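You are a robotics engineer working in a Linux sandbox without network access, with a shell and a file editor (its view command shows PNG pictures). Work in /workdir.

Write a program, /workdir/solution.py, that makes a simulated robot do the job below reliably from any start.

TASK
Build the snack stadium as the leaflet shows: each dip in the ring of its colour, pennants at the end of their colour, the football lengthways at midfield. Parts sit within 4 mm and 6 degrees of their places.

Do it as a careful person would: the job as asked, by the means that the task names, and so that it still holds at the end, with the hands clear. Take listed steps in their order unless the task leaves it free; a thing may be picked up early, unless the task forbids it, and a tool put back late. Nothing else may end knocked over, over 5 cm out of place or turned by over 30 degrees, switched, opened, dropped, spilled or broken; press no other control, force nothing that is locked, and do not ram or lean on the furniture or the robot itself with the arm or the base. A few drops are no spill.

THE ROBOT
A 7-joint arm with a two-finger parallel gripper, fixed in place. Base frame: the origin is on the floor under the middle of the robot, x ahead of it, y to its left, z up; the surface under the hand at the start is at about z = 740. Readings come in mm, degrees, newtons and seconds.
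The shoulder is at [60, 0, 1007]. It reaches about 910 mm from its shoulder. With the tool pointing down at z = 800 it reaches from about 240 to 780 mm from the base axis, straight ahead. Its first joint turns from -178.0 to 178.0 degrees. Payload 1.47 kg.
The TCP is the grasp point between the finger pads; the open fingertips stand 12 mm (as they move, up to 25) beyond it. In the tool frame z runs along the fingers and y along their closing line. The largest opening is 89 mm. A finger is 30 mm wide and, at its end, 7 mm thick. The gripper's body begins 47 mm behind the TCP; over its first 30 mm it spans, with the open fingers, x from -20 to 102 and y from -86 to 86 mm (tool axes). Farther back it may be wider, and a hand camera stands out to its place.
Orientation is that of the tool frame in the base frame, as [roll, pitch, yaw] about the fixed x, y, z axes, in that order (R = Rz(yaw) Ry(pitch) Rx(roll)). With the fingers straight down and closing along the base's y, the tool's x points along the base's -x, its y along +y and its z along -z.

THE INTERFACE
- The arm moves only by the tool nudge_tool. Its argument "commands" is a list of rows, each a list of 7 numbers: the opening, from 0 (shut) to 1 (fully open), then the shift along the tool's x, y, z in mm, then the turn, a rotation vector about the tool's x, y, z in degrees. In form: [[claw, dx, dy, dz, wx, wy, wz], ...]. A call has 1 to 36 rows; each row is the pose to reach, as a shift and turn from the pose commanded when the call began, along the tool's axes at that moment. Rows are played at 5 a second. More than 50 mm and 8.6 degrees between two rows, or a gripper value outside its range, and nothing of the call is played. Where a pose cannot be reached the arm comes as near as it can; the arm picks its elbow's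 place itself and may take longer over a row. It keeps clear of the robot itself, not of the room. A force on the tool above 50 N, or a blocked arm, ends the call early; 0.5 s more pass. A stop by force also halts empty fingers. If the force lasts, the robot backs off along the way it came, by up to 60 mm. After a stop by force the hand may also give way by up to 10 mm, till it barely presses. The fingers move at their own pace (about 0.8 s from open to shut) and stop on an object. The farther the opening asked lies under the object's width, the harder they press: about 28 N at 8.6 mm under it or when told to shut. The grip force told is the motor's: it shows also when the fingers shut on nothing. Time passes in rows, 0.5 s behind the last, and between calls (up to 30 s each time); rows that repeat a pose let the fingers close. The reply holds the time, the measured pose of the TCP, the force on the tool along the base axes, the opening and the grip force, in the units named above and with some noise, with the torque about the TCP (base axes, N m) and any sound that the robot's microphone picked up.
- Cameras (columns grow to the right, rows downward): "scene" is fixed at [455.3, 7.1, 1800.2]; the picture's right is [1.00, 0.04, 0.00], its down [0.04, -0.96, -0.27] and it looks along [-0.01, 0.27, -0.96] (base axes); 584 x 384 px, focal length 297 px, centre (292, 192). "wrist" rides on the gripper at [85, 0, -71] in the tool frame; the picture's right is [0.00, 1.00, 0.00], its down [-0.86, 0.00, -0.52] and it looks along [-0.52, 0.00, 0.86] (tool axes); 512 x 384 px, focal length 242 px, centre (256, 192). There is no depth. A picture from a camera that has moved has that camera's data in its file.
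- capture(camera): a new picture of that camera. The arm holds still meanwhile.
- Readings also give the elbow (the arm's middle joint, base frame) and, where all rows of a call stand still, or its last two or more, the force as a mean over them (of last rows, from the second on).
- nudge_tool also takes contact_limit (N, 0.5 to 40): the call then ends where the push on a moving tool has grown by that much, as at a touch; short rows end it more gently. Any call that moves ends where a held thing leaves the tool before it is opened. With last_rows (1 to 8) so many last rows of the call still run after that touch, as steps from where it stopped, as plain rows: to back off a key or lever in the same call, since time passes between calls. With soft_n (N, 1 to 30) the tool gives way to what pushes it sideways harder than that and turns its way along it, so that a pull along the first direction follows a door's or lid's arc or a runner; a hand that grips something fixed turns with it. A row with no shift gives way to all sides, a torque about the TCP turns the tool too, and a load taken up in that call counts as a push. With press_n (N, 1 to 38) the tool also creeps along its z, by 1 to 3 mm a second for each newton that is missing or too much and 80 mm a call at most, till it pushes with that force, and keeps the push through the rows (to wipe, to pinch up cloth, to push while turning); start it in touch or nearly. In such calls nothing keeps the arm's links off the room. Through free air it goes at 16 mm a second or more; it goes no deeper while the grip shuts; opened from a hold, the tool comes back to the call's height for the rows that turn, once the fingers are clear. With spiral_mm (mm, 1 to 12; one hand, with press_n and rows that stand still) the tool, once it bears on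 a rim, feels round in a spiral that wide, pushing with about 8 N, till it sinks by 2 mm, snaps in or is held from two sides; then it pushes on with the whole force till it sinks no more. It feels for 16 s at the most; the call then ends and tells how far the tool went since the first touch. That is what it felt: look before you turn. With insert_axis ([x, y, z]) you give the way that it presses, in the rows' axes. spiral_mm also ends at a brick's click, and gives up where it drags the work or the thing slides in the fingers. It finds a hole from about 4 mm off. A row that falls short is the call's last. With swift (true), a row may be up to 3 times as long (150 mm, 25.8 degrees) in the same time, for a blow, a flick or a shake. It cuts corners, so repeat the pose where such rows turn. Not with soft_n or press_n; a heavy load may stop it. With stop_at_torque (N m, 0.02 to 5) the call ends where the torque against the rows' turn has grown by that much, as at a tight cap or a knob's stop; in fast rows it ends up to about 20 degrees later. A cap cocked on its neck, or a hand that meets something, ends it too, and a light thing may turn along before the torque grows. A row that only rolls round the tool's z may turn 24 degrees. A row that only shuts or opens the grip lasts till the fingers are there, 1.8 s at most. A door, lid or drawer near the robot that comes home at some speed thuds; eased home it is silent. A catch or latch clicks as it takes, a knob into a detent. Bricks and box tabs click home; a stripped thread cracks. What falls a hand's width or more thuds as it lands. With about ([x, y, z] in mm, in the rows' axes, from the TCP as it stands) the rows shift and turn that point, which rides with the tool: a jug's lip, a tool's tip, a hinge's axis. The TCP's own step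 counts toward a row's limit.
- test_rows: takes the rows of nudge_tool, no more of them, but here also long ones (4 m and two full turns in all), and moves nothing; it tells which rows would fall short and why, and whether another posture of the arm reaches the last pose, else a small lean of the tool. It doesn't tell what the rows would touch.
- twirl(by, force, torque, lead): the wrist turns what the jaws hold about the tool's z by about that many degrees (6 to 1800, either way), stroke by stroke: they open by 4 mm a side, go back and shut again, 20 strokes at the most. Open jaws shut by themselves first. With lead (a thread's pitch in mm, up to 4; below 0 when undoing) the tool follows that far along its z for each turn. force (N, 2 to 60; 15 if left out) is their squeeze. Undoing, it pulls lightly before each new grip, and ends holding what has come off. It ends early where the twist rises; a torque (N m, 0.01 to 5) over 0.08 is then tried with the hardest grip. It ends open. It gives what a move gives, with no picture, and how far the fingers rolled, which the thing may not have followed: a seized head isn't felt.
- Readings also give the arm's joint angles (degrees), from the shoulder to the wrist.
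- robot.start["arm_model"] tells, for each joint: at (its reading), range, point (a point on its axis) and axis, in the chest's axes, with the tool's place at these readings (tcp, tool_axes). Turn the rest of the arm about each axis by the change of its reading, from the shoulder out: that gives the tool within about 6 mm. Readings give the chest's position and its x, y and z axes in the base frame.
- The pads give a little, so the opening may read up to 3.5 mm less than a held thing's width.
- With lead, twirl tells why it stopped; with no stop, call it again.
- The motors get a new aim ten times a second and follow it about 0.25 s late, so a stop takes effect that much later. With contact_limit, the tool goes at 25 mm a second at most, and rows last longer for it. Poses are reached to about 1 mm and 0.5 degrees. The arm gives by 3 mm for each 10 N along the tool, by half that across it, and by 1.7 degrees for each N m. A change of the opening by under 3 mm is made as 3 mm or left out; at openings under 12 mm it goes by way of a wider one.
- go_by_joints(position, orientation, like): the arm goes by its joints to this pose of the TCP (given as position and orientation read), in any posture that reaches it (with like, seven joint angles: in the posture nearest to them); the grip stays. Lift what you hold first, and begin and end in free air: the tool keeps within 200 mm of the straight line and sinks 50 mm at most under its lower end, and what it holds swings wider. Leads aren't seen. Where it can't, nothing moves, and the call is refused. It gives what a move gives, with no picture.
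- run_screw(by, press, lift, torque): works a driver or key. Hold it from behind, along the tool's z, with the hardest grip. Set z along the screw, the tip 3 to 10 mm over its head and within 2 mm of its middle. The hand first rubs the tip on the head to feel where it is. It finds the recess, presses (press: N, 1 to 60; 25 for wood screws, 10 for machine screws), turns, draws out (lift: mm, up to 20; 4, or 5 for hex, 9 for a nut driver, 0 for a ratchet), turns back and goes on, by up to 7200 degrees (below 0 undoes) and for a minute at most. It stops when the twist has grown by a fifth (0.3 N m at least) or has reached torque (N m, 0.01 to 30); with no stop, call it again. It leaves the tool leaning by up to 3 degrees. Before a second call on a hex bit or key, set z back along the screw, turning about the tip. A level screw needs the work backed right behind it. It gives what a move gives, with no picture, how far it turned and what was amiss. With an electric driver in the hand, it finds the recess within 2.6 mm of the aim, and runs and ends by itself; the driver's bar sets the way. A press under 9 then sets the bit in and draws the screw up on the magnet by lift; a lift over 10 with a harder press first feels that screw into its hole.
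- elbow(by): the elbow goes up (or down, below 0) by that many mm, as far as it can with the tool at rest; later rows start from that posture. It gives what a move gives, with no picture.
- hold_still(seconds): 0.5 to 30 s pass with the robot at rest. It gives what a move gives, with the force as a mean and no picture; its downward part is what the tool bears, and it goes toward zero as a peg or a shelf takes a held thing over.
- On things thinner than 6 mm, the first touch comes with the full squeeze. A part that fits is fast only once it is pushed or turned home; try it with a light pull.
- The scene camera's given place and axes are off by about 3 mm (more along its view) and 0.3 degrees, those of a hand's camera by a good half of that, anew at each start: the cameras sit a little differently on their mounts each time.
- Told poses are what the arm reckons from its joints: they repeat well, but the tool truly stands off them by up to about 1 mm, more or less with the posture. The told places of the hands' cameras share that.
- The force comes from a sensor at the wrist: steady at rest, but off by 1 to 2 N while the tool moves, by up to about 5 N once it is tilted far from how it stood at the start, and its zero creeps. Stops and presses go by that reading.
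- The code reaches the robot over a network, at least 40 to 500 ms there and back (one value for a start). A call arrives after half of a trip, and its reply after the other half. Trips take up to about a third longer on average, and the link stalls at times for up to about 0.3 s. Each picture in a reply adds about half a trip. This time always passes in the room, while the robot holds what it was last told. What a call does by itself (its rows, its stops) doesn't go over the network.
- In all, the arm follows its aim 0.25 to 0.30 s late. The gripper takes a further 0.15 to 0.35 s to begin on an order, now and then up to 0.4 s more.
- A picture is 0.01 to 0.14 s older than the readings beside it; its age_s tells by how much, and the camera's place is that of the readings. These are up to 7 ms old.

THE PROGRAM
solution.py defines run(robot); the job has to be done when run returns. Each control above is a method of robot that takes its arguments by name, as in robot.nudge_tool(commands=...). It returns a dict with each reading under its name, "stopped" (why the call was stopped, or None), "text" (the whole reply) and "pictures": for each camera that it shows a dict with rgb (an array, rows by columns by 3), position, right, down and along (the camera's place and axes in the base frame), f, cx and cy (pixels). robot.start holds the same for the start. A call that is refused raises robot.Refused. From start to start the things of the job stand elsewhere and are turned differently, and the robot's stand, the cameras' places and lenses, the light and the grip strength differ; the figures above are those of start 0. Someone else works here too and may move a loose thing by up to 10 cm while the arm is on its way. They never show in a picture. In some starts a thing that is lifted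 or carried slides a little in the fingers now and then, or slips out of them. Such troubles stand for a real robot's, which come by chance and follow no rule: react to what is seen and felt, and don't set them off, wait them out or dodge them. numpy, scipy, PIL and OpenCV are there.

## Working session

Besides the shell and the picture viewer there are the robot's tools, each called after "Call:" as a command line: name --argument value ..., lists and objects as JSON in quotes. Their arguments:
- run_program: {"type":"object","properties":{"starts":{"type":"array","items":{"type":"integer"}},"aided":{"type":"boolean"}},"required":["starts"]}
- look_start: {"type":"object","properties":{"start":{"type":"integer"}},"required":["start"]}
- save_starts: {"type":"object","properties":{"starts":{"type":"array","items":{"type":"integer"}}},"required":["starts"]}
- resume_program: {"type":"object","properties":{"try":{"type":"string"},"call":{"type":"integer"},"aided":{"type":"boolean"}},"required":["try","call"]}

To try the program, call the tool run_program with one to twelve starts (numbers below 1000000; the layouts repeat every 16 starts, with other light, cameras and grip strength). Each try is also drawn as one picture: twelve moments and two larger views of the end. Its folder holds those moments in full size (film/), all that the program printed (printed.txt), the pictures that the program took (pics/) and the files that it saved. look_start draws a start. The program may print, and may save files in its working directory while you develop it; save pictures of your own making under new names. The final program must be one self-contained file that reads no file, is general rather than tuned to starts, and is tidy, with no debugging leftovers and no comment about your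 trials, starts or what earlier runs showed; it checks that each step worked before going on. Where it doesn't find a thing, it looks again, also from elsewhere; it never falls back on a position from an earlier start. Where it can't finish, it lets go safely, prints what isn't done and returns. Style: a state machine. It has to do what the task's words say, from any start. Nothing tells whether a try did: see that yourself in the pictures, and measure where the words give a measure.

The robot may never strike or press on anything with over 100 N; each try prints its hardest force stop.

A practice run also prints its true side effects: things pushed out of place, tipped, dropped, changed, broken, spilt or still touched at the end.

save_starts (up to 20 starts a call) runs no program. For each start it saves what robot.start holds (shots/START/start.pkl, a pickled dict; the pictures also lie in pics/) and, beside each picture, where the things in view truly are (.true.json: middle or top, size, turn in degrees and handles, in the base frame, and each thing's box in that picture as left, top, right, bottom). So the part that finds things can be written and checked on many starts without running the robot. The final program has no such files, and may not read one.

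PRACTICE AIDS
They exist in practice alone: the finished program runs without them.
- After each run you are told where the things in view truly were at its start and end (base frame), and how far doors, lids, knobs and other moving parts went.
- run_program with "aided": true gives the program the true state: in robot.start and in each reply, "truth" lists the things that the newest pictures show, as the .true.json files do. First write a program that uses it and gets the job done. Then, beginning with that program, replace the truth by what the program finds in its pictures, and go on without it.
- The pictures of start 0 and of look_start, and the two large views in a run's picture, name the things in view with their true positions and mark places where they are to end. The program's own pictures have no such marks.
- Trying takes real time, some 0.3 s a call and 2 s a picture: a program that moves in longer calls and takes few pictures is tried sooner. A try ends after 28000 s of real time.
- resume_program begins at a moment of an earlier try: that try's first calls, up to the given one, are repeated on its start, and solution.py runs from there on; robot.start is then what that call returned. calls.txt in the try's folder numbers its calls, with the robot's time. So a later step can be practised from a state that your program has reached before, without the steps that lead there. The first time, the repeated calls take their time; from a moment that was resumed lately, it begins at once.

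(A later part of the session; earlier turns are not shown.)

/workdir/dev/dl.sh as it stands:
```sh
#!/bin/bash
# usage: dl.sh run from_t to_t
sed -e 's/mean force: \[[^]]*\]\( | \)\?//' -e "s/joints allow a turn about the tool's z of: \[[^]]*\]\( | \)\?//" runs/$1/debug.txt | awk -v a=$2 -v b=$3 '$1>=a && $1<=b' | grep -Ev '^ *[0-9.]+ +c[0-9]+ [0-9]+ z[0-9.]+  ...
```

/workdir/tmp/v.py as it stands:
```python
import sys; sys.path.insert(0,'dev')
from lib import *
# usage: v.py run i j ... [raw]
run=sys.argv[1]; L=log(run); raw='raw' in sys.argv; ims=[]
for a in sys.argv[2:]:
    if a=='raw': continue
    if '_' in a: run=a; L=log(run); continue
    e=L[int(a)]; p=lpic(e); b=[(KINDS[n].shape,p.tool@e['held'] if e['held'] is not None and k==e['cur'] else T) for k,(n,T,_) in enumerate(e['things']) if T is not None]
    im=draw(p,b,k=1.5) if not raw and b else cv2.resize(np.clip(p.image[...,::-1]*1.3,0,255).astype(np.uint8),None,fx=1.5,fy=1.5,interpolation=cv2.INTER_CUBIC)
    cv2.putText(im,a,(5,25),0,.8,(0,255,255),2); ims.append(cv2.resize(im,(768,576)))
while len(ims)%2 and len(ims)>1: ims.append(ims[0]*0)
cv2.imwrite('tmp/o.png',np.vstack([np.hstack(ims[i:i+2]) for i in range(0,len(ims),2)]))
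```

View /workdir/tmp/o.png

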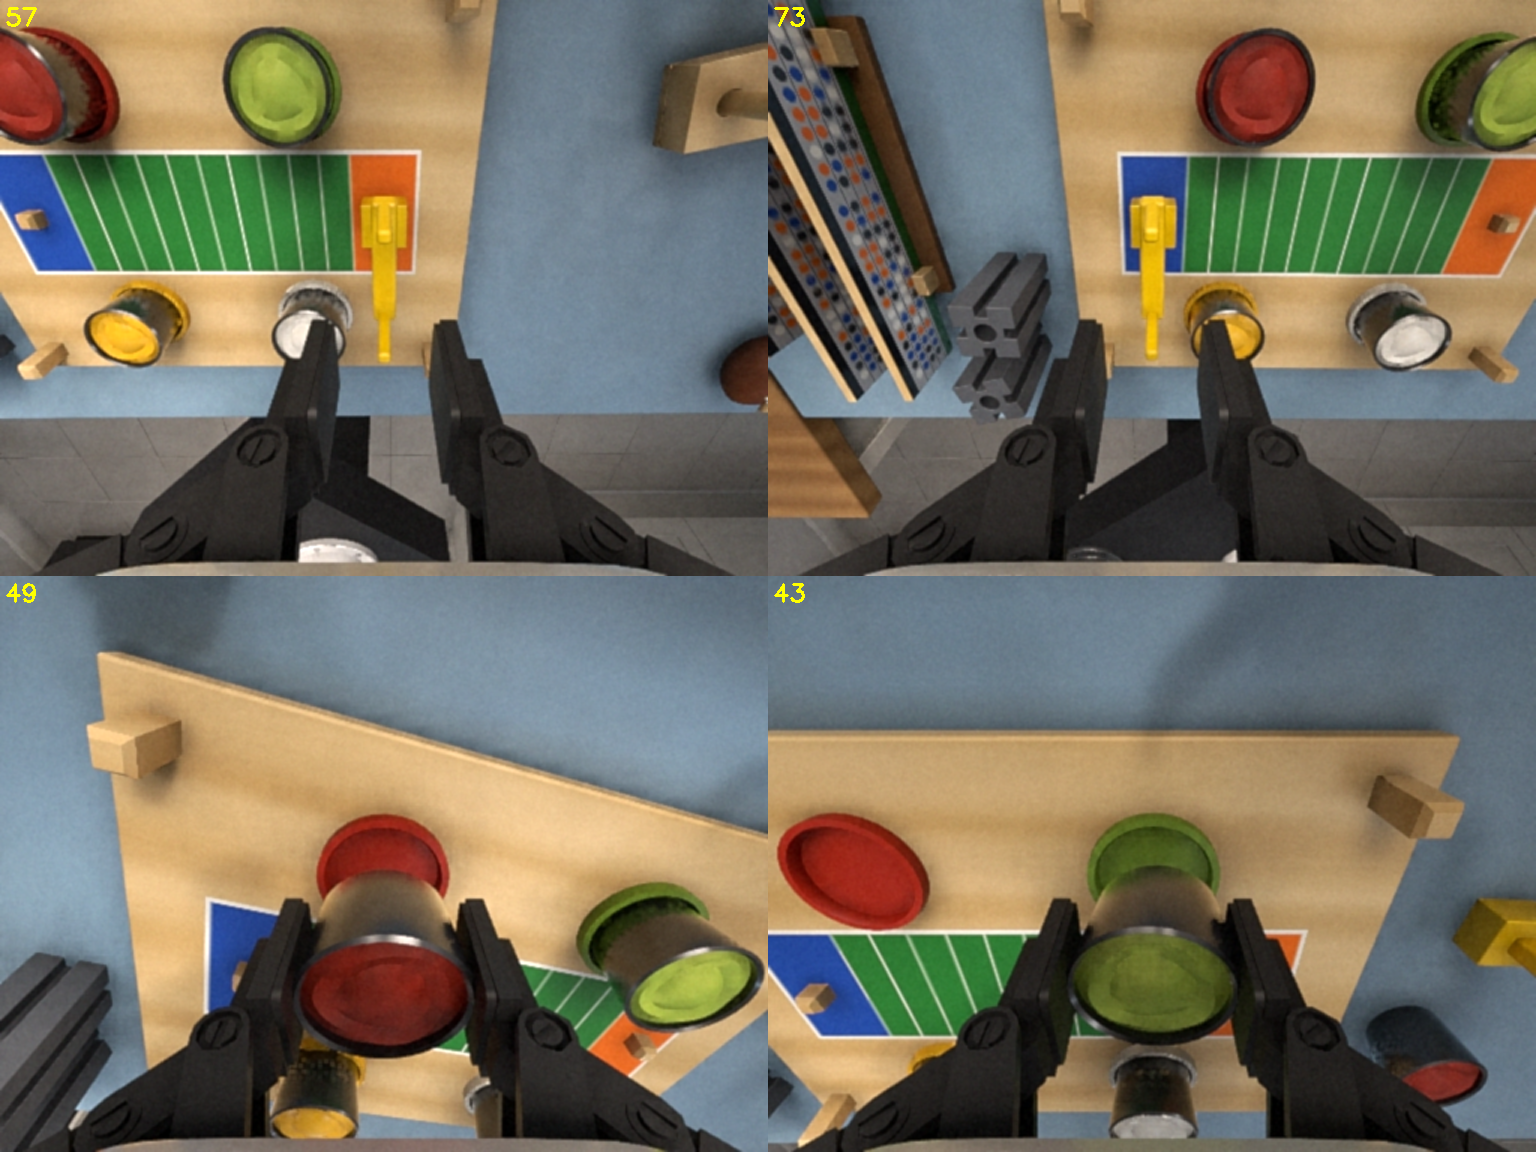

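```bash
cd /workdir && sh dev/dl.sh 030_start7 595 990 | cut -c1-220; python tmp/v.py 030_start7 85 86 88 96
```

```text
 601.5    pic 82 call 283
 601.5      fit long wall s0.83 p0.90 n225 [ 0.59 -0.28 -0.1   0.    0.   -0.13]
 606.2    pic 83 call 286
 606.2      fit long wall s0.96 p0.87 n170 [ 0.24  0.09 -0.07 -0.    0.01  0.18]
 610.9    pic 84 call 289
 610.9      fit long wall s0.85 p0.78 n114 [-0.    0.09 -0.07  0.   -0.   -0.15]
 610.9 GRASP call 289
 613.4    c290 4  z799.7 F[0.4, -0.2, 0.2] M[-0.01, 0.04, 0.02] w6.0 g23 
 615.5    c291 5 co5 z830.0 F[0.2, -0.2, -0.7] M[0.02, 0.02, 0.03] w6.0 g23 
 615.5 CARRY call 291
 622.8 ALIGN call 292
 622.8    pic 85 call 293
 622.8      held s0.54 n84 [-0.02  0.52  0.04 -0.01 -0.01  0.1 ] 
 622.8      fit board s0.96 p0.69 n253 [-0.06  0.22  0.26 -0.01  0.01 -0.17]
 622.8      fit tower s0.82 p0.96 n128 [-0.23 -0.2   0.03  0.03  0.02  0.22]
 622.8      fit tower s0.00 p0.00 n0 [ 0. -0.  0.  0. -0.  0.]
 625.8    pic 86 call 296
 625.8      held s0.39 n84 [-0.02 -0.17  0.05  0.03 -0.02 -0.15] 
 625.8      fit board s0.96 p0.68 n249 [ 2.93  1.39  0.06  0.03  0.   -0.41]
 625.8      fit tower s0.79 p0.97 n130 [ 0.2   0.27  0.04 -0.01  0.03 -0.1 ]
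 625.8      fit tower s0.00 p0.00 n0 [ 0. -0.  0.  0. -0.  0.]
 625.8 INSERT call 296
 628.2    c297 6  [-3.67 -0.67 90.17 -0.21  2.87  0.55] F[0.79 0.48 2.1 ] M[ 0.07 -0.32  0.02] w6.0 g23 
 635.0    c298 30 co7 [-3.16 -0.69 76.42 -0.1   3.17 -0.21] F[0.03 0.2  2.  ] M[ 0.02 -0.32  0.08] w6.0 g23 
 642.0    c299 31 co7 [-0.19  0.35 68.64 -0.01  0.67  0.02] F[-0.71  0.02  1.1 ] M[-0.01 -0.17  0.02] w6.0 g23 
 648.6    c300 29 co7 [-1.29  0.07 61.72  0.08  0.47 -0.14] F[-1.88 -0.29  2.8 ] M[ 0.   -0.22  0.07] w6.0 g23 
 655.2    c301 29 pr10.1so1.9 [-1.76 -0.35 61.62 -0.1   1.27 -0.12] F[-1.16  0.4   9.9 ] M[ 0.05 -0.22  0.01] w6.0 g23 
 661.8    c302 29 pr14.1so1.9 [-2.2  -0.33 61.6  -0.2   1.77 -0.15] F[ 0.73  0.79 14.4 ] M[0.07 0.01 0.  ] w6.0 g24 
 668.3    c303 29 pr20.1so1.9 [-2.75 -0.37 61.31 -0.2   2.47 -0.05] F[ 0.12  0.18 19.1 ] M[ 0.04 -0.11 -0.03] w6.0 g24 
 670.7    c304 8 pr5.1so1.9 [-7.61  0.02 60.72 -0.01  3.17 -0.08] F[ 0.57 -0.2   3.4 ] M[-0.01 -0.26  0.05] w6.0 g24 
 673.1    c305 7 co8.4 [-9.08  0.78 94.71  0.09  3.67 -0.05] F[ 0.43 -0.48 -0.8 ] M[-0.    0.05  0.06] w6.0 g23 
 673.1 ALIGN call 305
 673.1    pic 87 call 306
 673.1      held s0.58 n84 [ 0.   -0.07 -0.   -0.01  0.02  0.07] 
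 673.1      fit board s0.97 p0.65 n251 [ 1.31  0.55  0.04 -0.03  0.02 -0.17]
 673.1      fit tower s0.78 p0.83 n79 [-0.02 -0.06 -0.    0.04  0.   -0.13]
 673.1      fit tower s0.00 p0.00 n0 [-0.  0.  0. -0. -0.  0.]
 676.2    pic 88 call 309
 676.2      held s0.51 n84 [-0.   -0.06  0.01 -0.02  0.02  0.09] 
 676.2      fit board s0.95 p0.63 n255 [-0.25  0.    0.08 -0.    0.01 -0.02]
 676.2      fit tower s0.82 p0.96 n106 [ 0.12 -0.04  0.04 -0.    0.03 -0.06]
 676.2      fit tower s0.00 p0.00 n0 [ 0.  0.  0. -0. -0. -0.]
 676.2 INSERT call 309
 678.5    c310 5  [-2.41 -0.65 90.75 -0.05  3.09  0.13] F[ 0.26 -0.25 -0.8 ] M[0.03 0.04 0.03] w6.0 g23 
 684.8    c311 28 co7 [-2.61 -0.01 75.85 -0.05  3.09  0.03] F[ 0.38 -0.16 -0.7 ] M[0.01 0.05 0.03] w6.0 g23 
 691.8    c312 31 co7 [ 1.31  0.02 68.91  0.32  0.09  0.18] F[ 0.36 -0.26 -0.7 ] M[0.03 0.05 0.03] w6.0 g24 
 698.4    c313 29 co7 [-0.58 -0.04 61.36  0.32  0.49  0.18] F[ 0.64 -0.41  1.6 ] M[0.01 0.25 0.04] w6.0 g24 
 700.8    c314 7 co6.6 [-5.7  -0.09 96.66  0.32  4.67  0.2 ] F[ 0.26 -0.25 -1.2 ] M[0.01 0.01 0.02] w6.0 g23 
 700.8 ALIGN call 314
 700.8    pic 89 call 315
 700.8      held s0.48 n88 [ 0.01 -0.02 -0.01  0.    0.02 -0.  ] 
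 700.8      fit board s0.98 p0.64 n255 [ 0.01  0.04  0.15 -0.01  0.   -0.01]
 700.8      fit tower s0.79 p0.96 n111 [-0.    0.07  0.02 -0.01  0.01 -0.  ]
 700.8      fit tower s0.00 p0.00 n0 [ 0.  0.  0.  0. -0.  0.]
 704.0    pic 90 call 318
 704.0      held s0.49 n88 [-0.03 -0.1   0.06  0.02  0.   -0.08] 
 704.0      fit board s0.96 p0.70 n248 [-0.1  -0.09 -0.27 -0.   -0.02  0.03]
 704.0      fit tower s0.83 p0.93 n137 [ 0.14 -0.1   0.09  0.01  0.04  0.09]
 704.0      fit tower s0.00 p0.00 n0 [ 0. -0.  0. -0. -0. -0.]
 704.0 INSERT call 318
 706.4    c319 6  [-1.98 -0.16 90.78  0.03  2.66  0.08] F[ 0.38 -0.16 -0.7 ] M[0.02 0.05 0.03] w6.0 g23 
 712.8    c320 28 co7 [-1.83 -0.03 76.1   0.03  2.76  0.18] F[ 0.39 -0.07 -0.7 ] M[-0.01  0.05  0.02] w6.0 g24 
 719.8    c321 31 co7 [ 1.13 -0.38 70.3  -0.15  0.46 -0.21] F[1.15 0.22 2.3 ] M[ 0.03  0.29 -0.02] w6.0 g24 
 721.8    c322 5 co7.3 [-2.27 -0.12 95.27  0.03  1.14 -0.12] F[ 0.36 -0.26 -1.  ] M[0.01 0.03 0.03] w6.0 g23 
 721.8 ALIGN call 322
 721.8    pic 91 call 323
 721.8      held s0.44 n90 [-0.02 -0.06  0.04  0.03  0.   -0.12] 
 721.8      fit board s0.96 p0.69 n246 [-0.    0.23  0.32 -0.02  0.04 -0.08]
 721.8      fit tower s0.82 p0.92 n140 [-0.01  0.21  0.04 -0.02  0.04  0.04]
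 721.8      fit tower s0.00 p0.00 n0 [-0.  0.  0.  0.  0.  0.]
 724.9    pic 92 call 326
 724.9      held s0.44 n90 [-0.01 -0.1   0.01  0.02  0.01 -0.11] 
 724.9      fit board s0.97 p0.70 n243 [ 0.27 -0.25 -0.43  0.03  0.01  0.01]
 724.9      fit tower s0.83 p0.88 n150 [-0.07  0.04 -0.01  0.01  0.01  0.01]
 724.9      fit tower s0.00 p0.00 n0 [ 0. -0. -0. -0.  0. -0.]
 724.9 INSERT call 326
 727.4    c327 6  [-1.57 -0.18 90.71  0.14  2.79 -0.06] F[ 0.36 -0.26 -0.8 ] M[0.03 0.05 0.03] w6.0 g23 
 733.7    c328 28 co7 [-2.52  0.29 76.01  0.14  2.79 -0.16] F[ 0.38 -0.16 -0.7 ] M[0.01 0.05 0.02] w6.0 g23 
 740.7    c329 31 co7 [ 0.54 -0.1  69.71  0.04  0.49  0.  ] F[ 0.82 -0.54  1.7 ] M[-0.01  0.26  0.06] w6.0 g24 
 742.8    c330 6 co6.7 [-2.65  0.03 95.89  0.13  1.44 -0.05] F[ 0.44 -0.38 -1.  ] M[0.03 0.05 0.03] w6.0 g23 
 742.8 ALIGN call 330
 742.8    pic 93 call 331
 742.8      held s0.46 n90 [-0.   -0.03  0.    0.03  0.02 -0.12] 
 742.8      fit board s0.97 p0.67 n242 [ 0.28  0.16  0.25  0.01 -0.02  0.05]
 742.8      fit tower s0.84 p0.96 n152 [-0.06 -0.06 -0.01  0.02  0.   -0.15]
 742.8      fit tower s0.00 p0.00 n0 [ 0. -0.  0. -0. -0.  0.]
 745.8    pic 94 call 334
 745.8      held s0.46 n90 [-0.01 -0.05  0.03  0.02  0.01 -0.1 ] 
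 745.8      fit board s0.96 p0.69 n241 [-0.36 -0.17 -0.02 -0.02  0.01 -0.01]
 745.8      fit tower s0.80 p0.90 n150 [ 0.07 -0.07  0.04  0.02  0.03  0.01]
 745.8      fit tower s0.00 p0.00 n0 [ 0.  0.  0. -0.  0.  0.]
 745.8 INSERT call 334
 748.2    c335 6  [-2.08  0.13 90.81  0.04  2.73 -0.11] F[ 0.46 -0.28 -0.8 ] M[0.02 0.07 0.03] w6.0 g24 
 754.6    c336 28 co7 [-2.2  -0.15 76.41 -0.06  2.73  0.25] F[ 0.39 -0.07 -0.8 ] M[-0.01  0.05  0.02] w6.0 g23 
 761.5    c337 31 co7 [ 1.06  0.32 69.93 -0.05  0.43  0.05] F[ 1.58 -0.26  2.5 ] M[-0.01  0.31  0.03] w6.0 g23 
 763.5    c338 5 co7.5 [-1.54  0.08 96.31 -0.14  1.23  0.1 ] F[ 0.35 -0.36 -1.  ] M[0.04 0.03 0.05] w6.0 g23 
 763.5 CARRY call 338
 770.8 SET_DOWN call 339
 770.8    pic 95 call 340
 770.8      held s0.55 n94 [-0.01  0.39  0.03  0.07  0.01 -0.23] 
 772.7    c341 4 co4 [-0.51 -0.73 35.32 -0.13  0.15  0.15] F[ 1.54 -1.75  2.2 ] M[-0.16  0.31  0.18] w6.0 g23 
 772.7    pic 96 call 342
 772.7      held s0.59 n94 [-0.02  0.38  0.04  0.07  0.01 -0.23] 
 774.5    c343 7 co4 [-1.96  1.   29.47 -0.22 -0.05  0.29] F[-0.52 -0.68  0.7 ] M[-0.02  0.05  0.06] w6.0 g24 stopped in row 3: TOUCH
 778.9    c344 18 pr10.0so3.3 [-0.51  1.16 28.94  0.13 -0.55  0.4 ] F[-1.86 -1.53  9.4 ] M[-0.12  0.16  0.09] w6.0 g24 
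 783.1    c345 17 pr14.0so3.3 [-0.05  1.15 28.64  0.21 -0.95  0.35] F[-0.45 -1.18 12.4 ] M[-0.11  0.04  0.12] w6.0 g24 
 787.3    c346 17 pr20.0so3.3 [ 0.49  1.28 28.16  0.38 -1.65  0.46] F[-0.67 -1.56 19.4 ] M[-0.15 -0.12  0.13] w6.0 g23 
 789.7    c347 8 pr5.0so3.3 [-1.31  0.36 28.29  0.72 -1.15 -0.04] F[1.   0.07 4.2 ] M[ 0.02 -0.21  0.07] w6.0 g23 
 792.1    c348 4  z827.5 F[0.4, -0.2, -0.3] M[0.01, 0.03, 0.02] w26.0 g0 
 795.0    c349 11  z890.4 F[0.4, -0.1, -0.5] M[0.0, 0.01, 0.02] w26.0 g0 
 795.0 CHOOSE call 349
 795.0 EXAMINE call 349
 802.5    pic 97 call 353
 808.3    pic 98 call 356
 813.3    pic 99 call 359
 818.3    pic 100 call 362
 824.1    pic 101 call 365
 824.1      hunt long wall 25 pics 5 [577.5 376.3 785.9] u[-0.13  0.01  0.99] marks [ 0.1 -0.2] cpu 5 [([578.0, 376.0, 787.0], 8)]
 824.1 CHOOSE call 365
 824.1    the long wall at (0, -110) on the board cost 2.5 grip 0.3 pick 1.1 place 1.1 open 26/26 at [ 7.5  -0.   53.13] w 6  back 0 0 pick [ 36. 643. 811. -34.  -1. -30.] place [ 23. 514. 805. -13.   0. -22.] cpu 3.1
 824.1 APPROACH call 366
 840.9    pic 102 call 368
 844.5    pic 103 call 371
 849.6    pic 104 call 374
 849.6      fit long wall s0.43 p0.24 n159 [ 0.52 -0.22  0.   -0.01 -0.   -0.04]
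 849.6 GRASP call 374
 852.3    c375 4  z811.2 F[0.2, -0.4, -0.4] M[0.0, 0.01, 0.02] w6.0 g23 
 854.4    c376 5 co5 z840.7 F[0.3, -0.2, -1.2] M[0.01, 0.01, 0.02] w6.0 g24 
 854.4 CARRY call 376
 858.8 ALIGN call 377
 858.8    pic 105 call 378
 858.8      held s0.81 n84 [-0.07 -0.1   0.17  0.01 -0.03 -0.04] 
 858.8      fit board s0.96 p0.80 n255 [ 0.18  0.54 -0.7   0.   -0.06  0.09]
 858.8      fit tower s0.87 p0.93 n123 [-0.08  0.15  0.04 -0.03  0.02 -0.04]
 858.8      fit tower s0.00 p0.00 n0 [ 0.  0.  0.  0. -0.  0.]
 861.8    pic 106 call 381
 861.8      held s0.81 n84 [-0.06 -0.11  0.15  0.01 -0.02 -0.04] 
 861.8      fit board s0.97 p0.80 n249 [-0.12  0.03 -0.15  0.02  0.    0.01]
 861.8      fit tower s0.85 p0.91 n125 [-0.14  0.05  0.03  0.01  0.03  0.05]
 861.8      fit tower s0.00 p0.00 n0 [ 0.  0.  0.  0. -0. -0.]
 861.8 INSERT call 381
 864.0    c382 5  [-2.3   0.34 91.01  0.25  2.97  0.1 ] F[ 0.33 -0.46 -0.9 ] M[0.05 0.04 0.04] w6.0 g23 
 870.4    c383 28 co7 [-2.32  0.14 75.91  0.25  2.97  0.1 ] F[ 0.36 -0.26 -1.  ] M[0.02 0.04 0.02] w6.0 g23 
 877.4    c384 31 co7 [ 0.98 -0.11 68.45 -0.03 -0.03  0.09] F[ 0.16 -0.23 -1.1 ] M[0.02 0.02 0.02] w6.0 g24 
 884.0    c385 29 co7 [ 0.22  0.23 61.03 -0.03 -0.13  0.09] F[ 0.15 -0.33 -1.1 ] M[ 0.04 -0.01  0.03] w6.0 g23 
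 890.6    c386 29 pr7.1so1.6 [ 1.19  0.28 -0.08 -0.12 -0.23  0.05] F[-0.56 -0.31  6.8 ] M[ 0.06  0.01 -0.04] w6.0 g23 
 893.0    c387 8 pr2.1so1.6 [-0.43 -0.39 -0.1   0.06  0.37  0.13] F[0.97 0.95 1.3 ] M[ 0.08 -0.31  0.02] w6.0 g24 
 893.0 RELEASE call 387
 894.9    c388 4  z802.5 F[0.2, -0.3, -0.5] M[0.03, 0.01, 0.03] w26.0 g0 
 897.9    c389 11  z866.1 F[0.2, -0.3, -0.5] M[0.04, 0.01, 0.02] w26.0 g0 
 897.9 VERIFY call 389
 897.9    pic 107 call 390
 897.9      fit board s0.97 p0.71 n216 [ 0.23 -0.42  0.32 -0.   -0.01 -0.03]
 897.9      fit long wall s0.98 p0.92 n197 [-0.21 -0.97 -0.13  0.05  0.02 -0.01]
 897.9    placed long wall [-0.26 -0.91 -0.13  0.05  0.02  0.1 ] OK
 897.9 CHOOSE call 390
 897.9    the long wall at (0, 110) on the board cost 5.5 grip 0.3 pick 1.1 place 1.0 open 26/26 at [ 7.5  -0.   53.13] w 6  back 0 0 pick [ 39. 659. 800. -37.   0. -22.] place [ -2. 510. 804.  11.   0. -22.] cpu 2.6
 897.9 APPROACH call 391
 904.8    pic 108 call 393
 904.8      fit long wall s0.21 p0.16 n228 [-0.17 -1.4  -0.01  0.01  0.    0.62]
 904.8 CHOOSE call 393
 904.8 SEARCH call 393
 912.8    pic 109 call 397
 918.6    pic 110 call 400
 923.6    pic 111 call 403
 928.7    pic 112 call 406
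 934.5    pic 113 call 409
 934.5      fit long wall s0.89 p0.92 n1824 [ 2.23 -1.31  0.4   0.07 -0.    0.19]
 934.5      fit long wall s0.69 p0.65 n1418 [-4.75 -1.    0.42  0.08  0.03  0.13]
 934.5      fit long wall s0.61 p0.66 n1554 [ 0.47 -0.51  0.38  0.07  0.01  0.13]
 934.5      fit long wall s0.69 p0.67 n1487 [ 3.12 -0.46  0.37  0.07  0.01  0.14]
 934.5      fit long wall s0.68 p0.65 n1299 [ 0.14 -0.01  0.24 -0.01  0.02  0.11]
 934.5      hunt long wall 70 pics 5 [564.4 428.7 776. ] u[ 0. -0.  1.] marks [ 0.24 -0.45] cpu 6 [([564.0, 429.0, 777.0], 0)]
 934.5    lost [] cpu 8.2
 934.5 CHOOSE call 409
 934.5 EXAMINE call 409
 946.4    pic 114 call 413
 952.2    pic 115 call 416
 957.2    pic 116 call 419
 962.2    pic 117 call 422
 968.0    pic 118 call 425
 968.0      hunt long wall 25 pics 5 [564.3 428.7 776. ] u[ 0. -0.  1.] marks [ 0.13 -0.28] cpu 5 [([564.0, 429.0, 777.0], 0)]
 968.0 CHOOSE call 425
 968.0    the long wall at (0, 110) on the board cost 6.9 grip 0.9 pick 2.0 place 1.0 open 20/26 at [ 8.89 -0.   53.59] w 6  back 0 0 pick [ 40. 668. 801. -44.   0. -15.] place [ -2. 511. 805.  11.   0. -15.] cpu 2.5
 968.0 APPROACH call 426
 980.9    pic 119 call 428
 980.9      fit long wall s0.97 p0.93 n244 [ 0.27 -0.2  -0.05 -0.01  0.01 -0.01]
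 985.6    pic 120 call 431
 985.6      fit long wall s0.99 p0.75 n162 [-0.    0.19 -0.16  0.01 -0.    0.04]
 990.0    pic 121 call 434
 990.0      fit long wall s0.84 p0.67 n114 [-0.   -0.04 -0.06  0.    0.   -0.16]
 990.0 GRASP call 434
```

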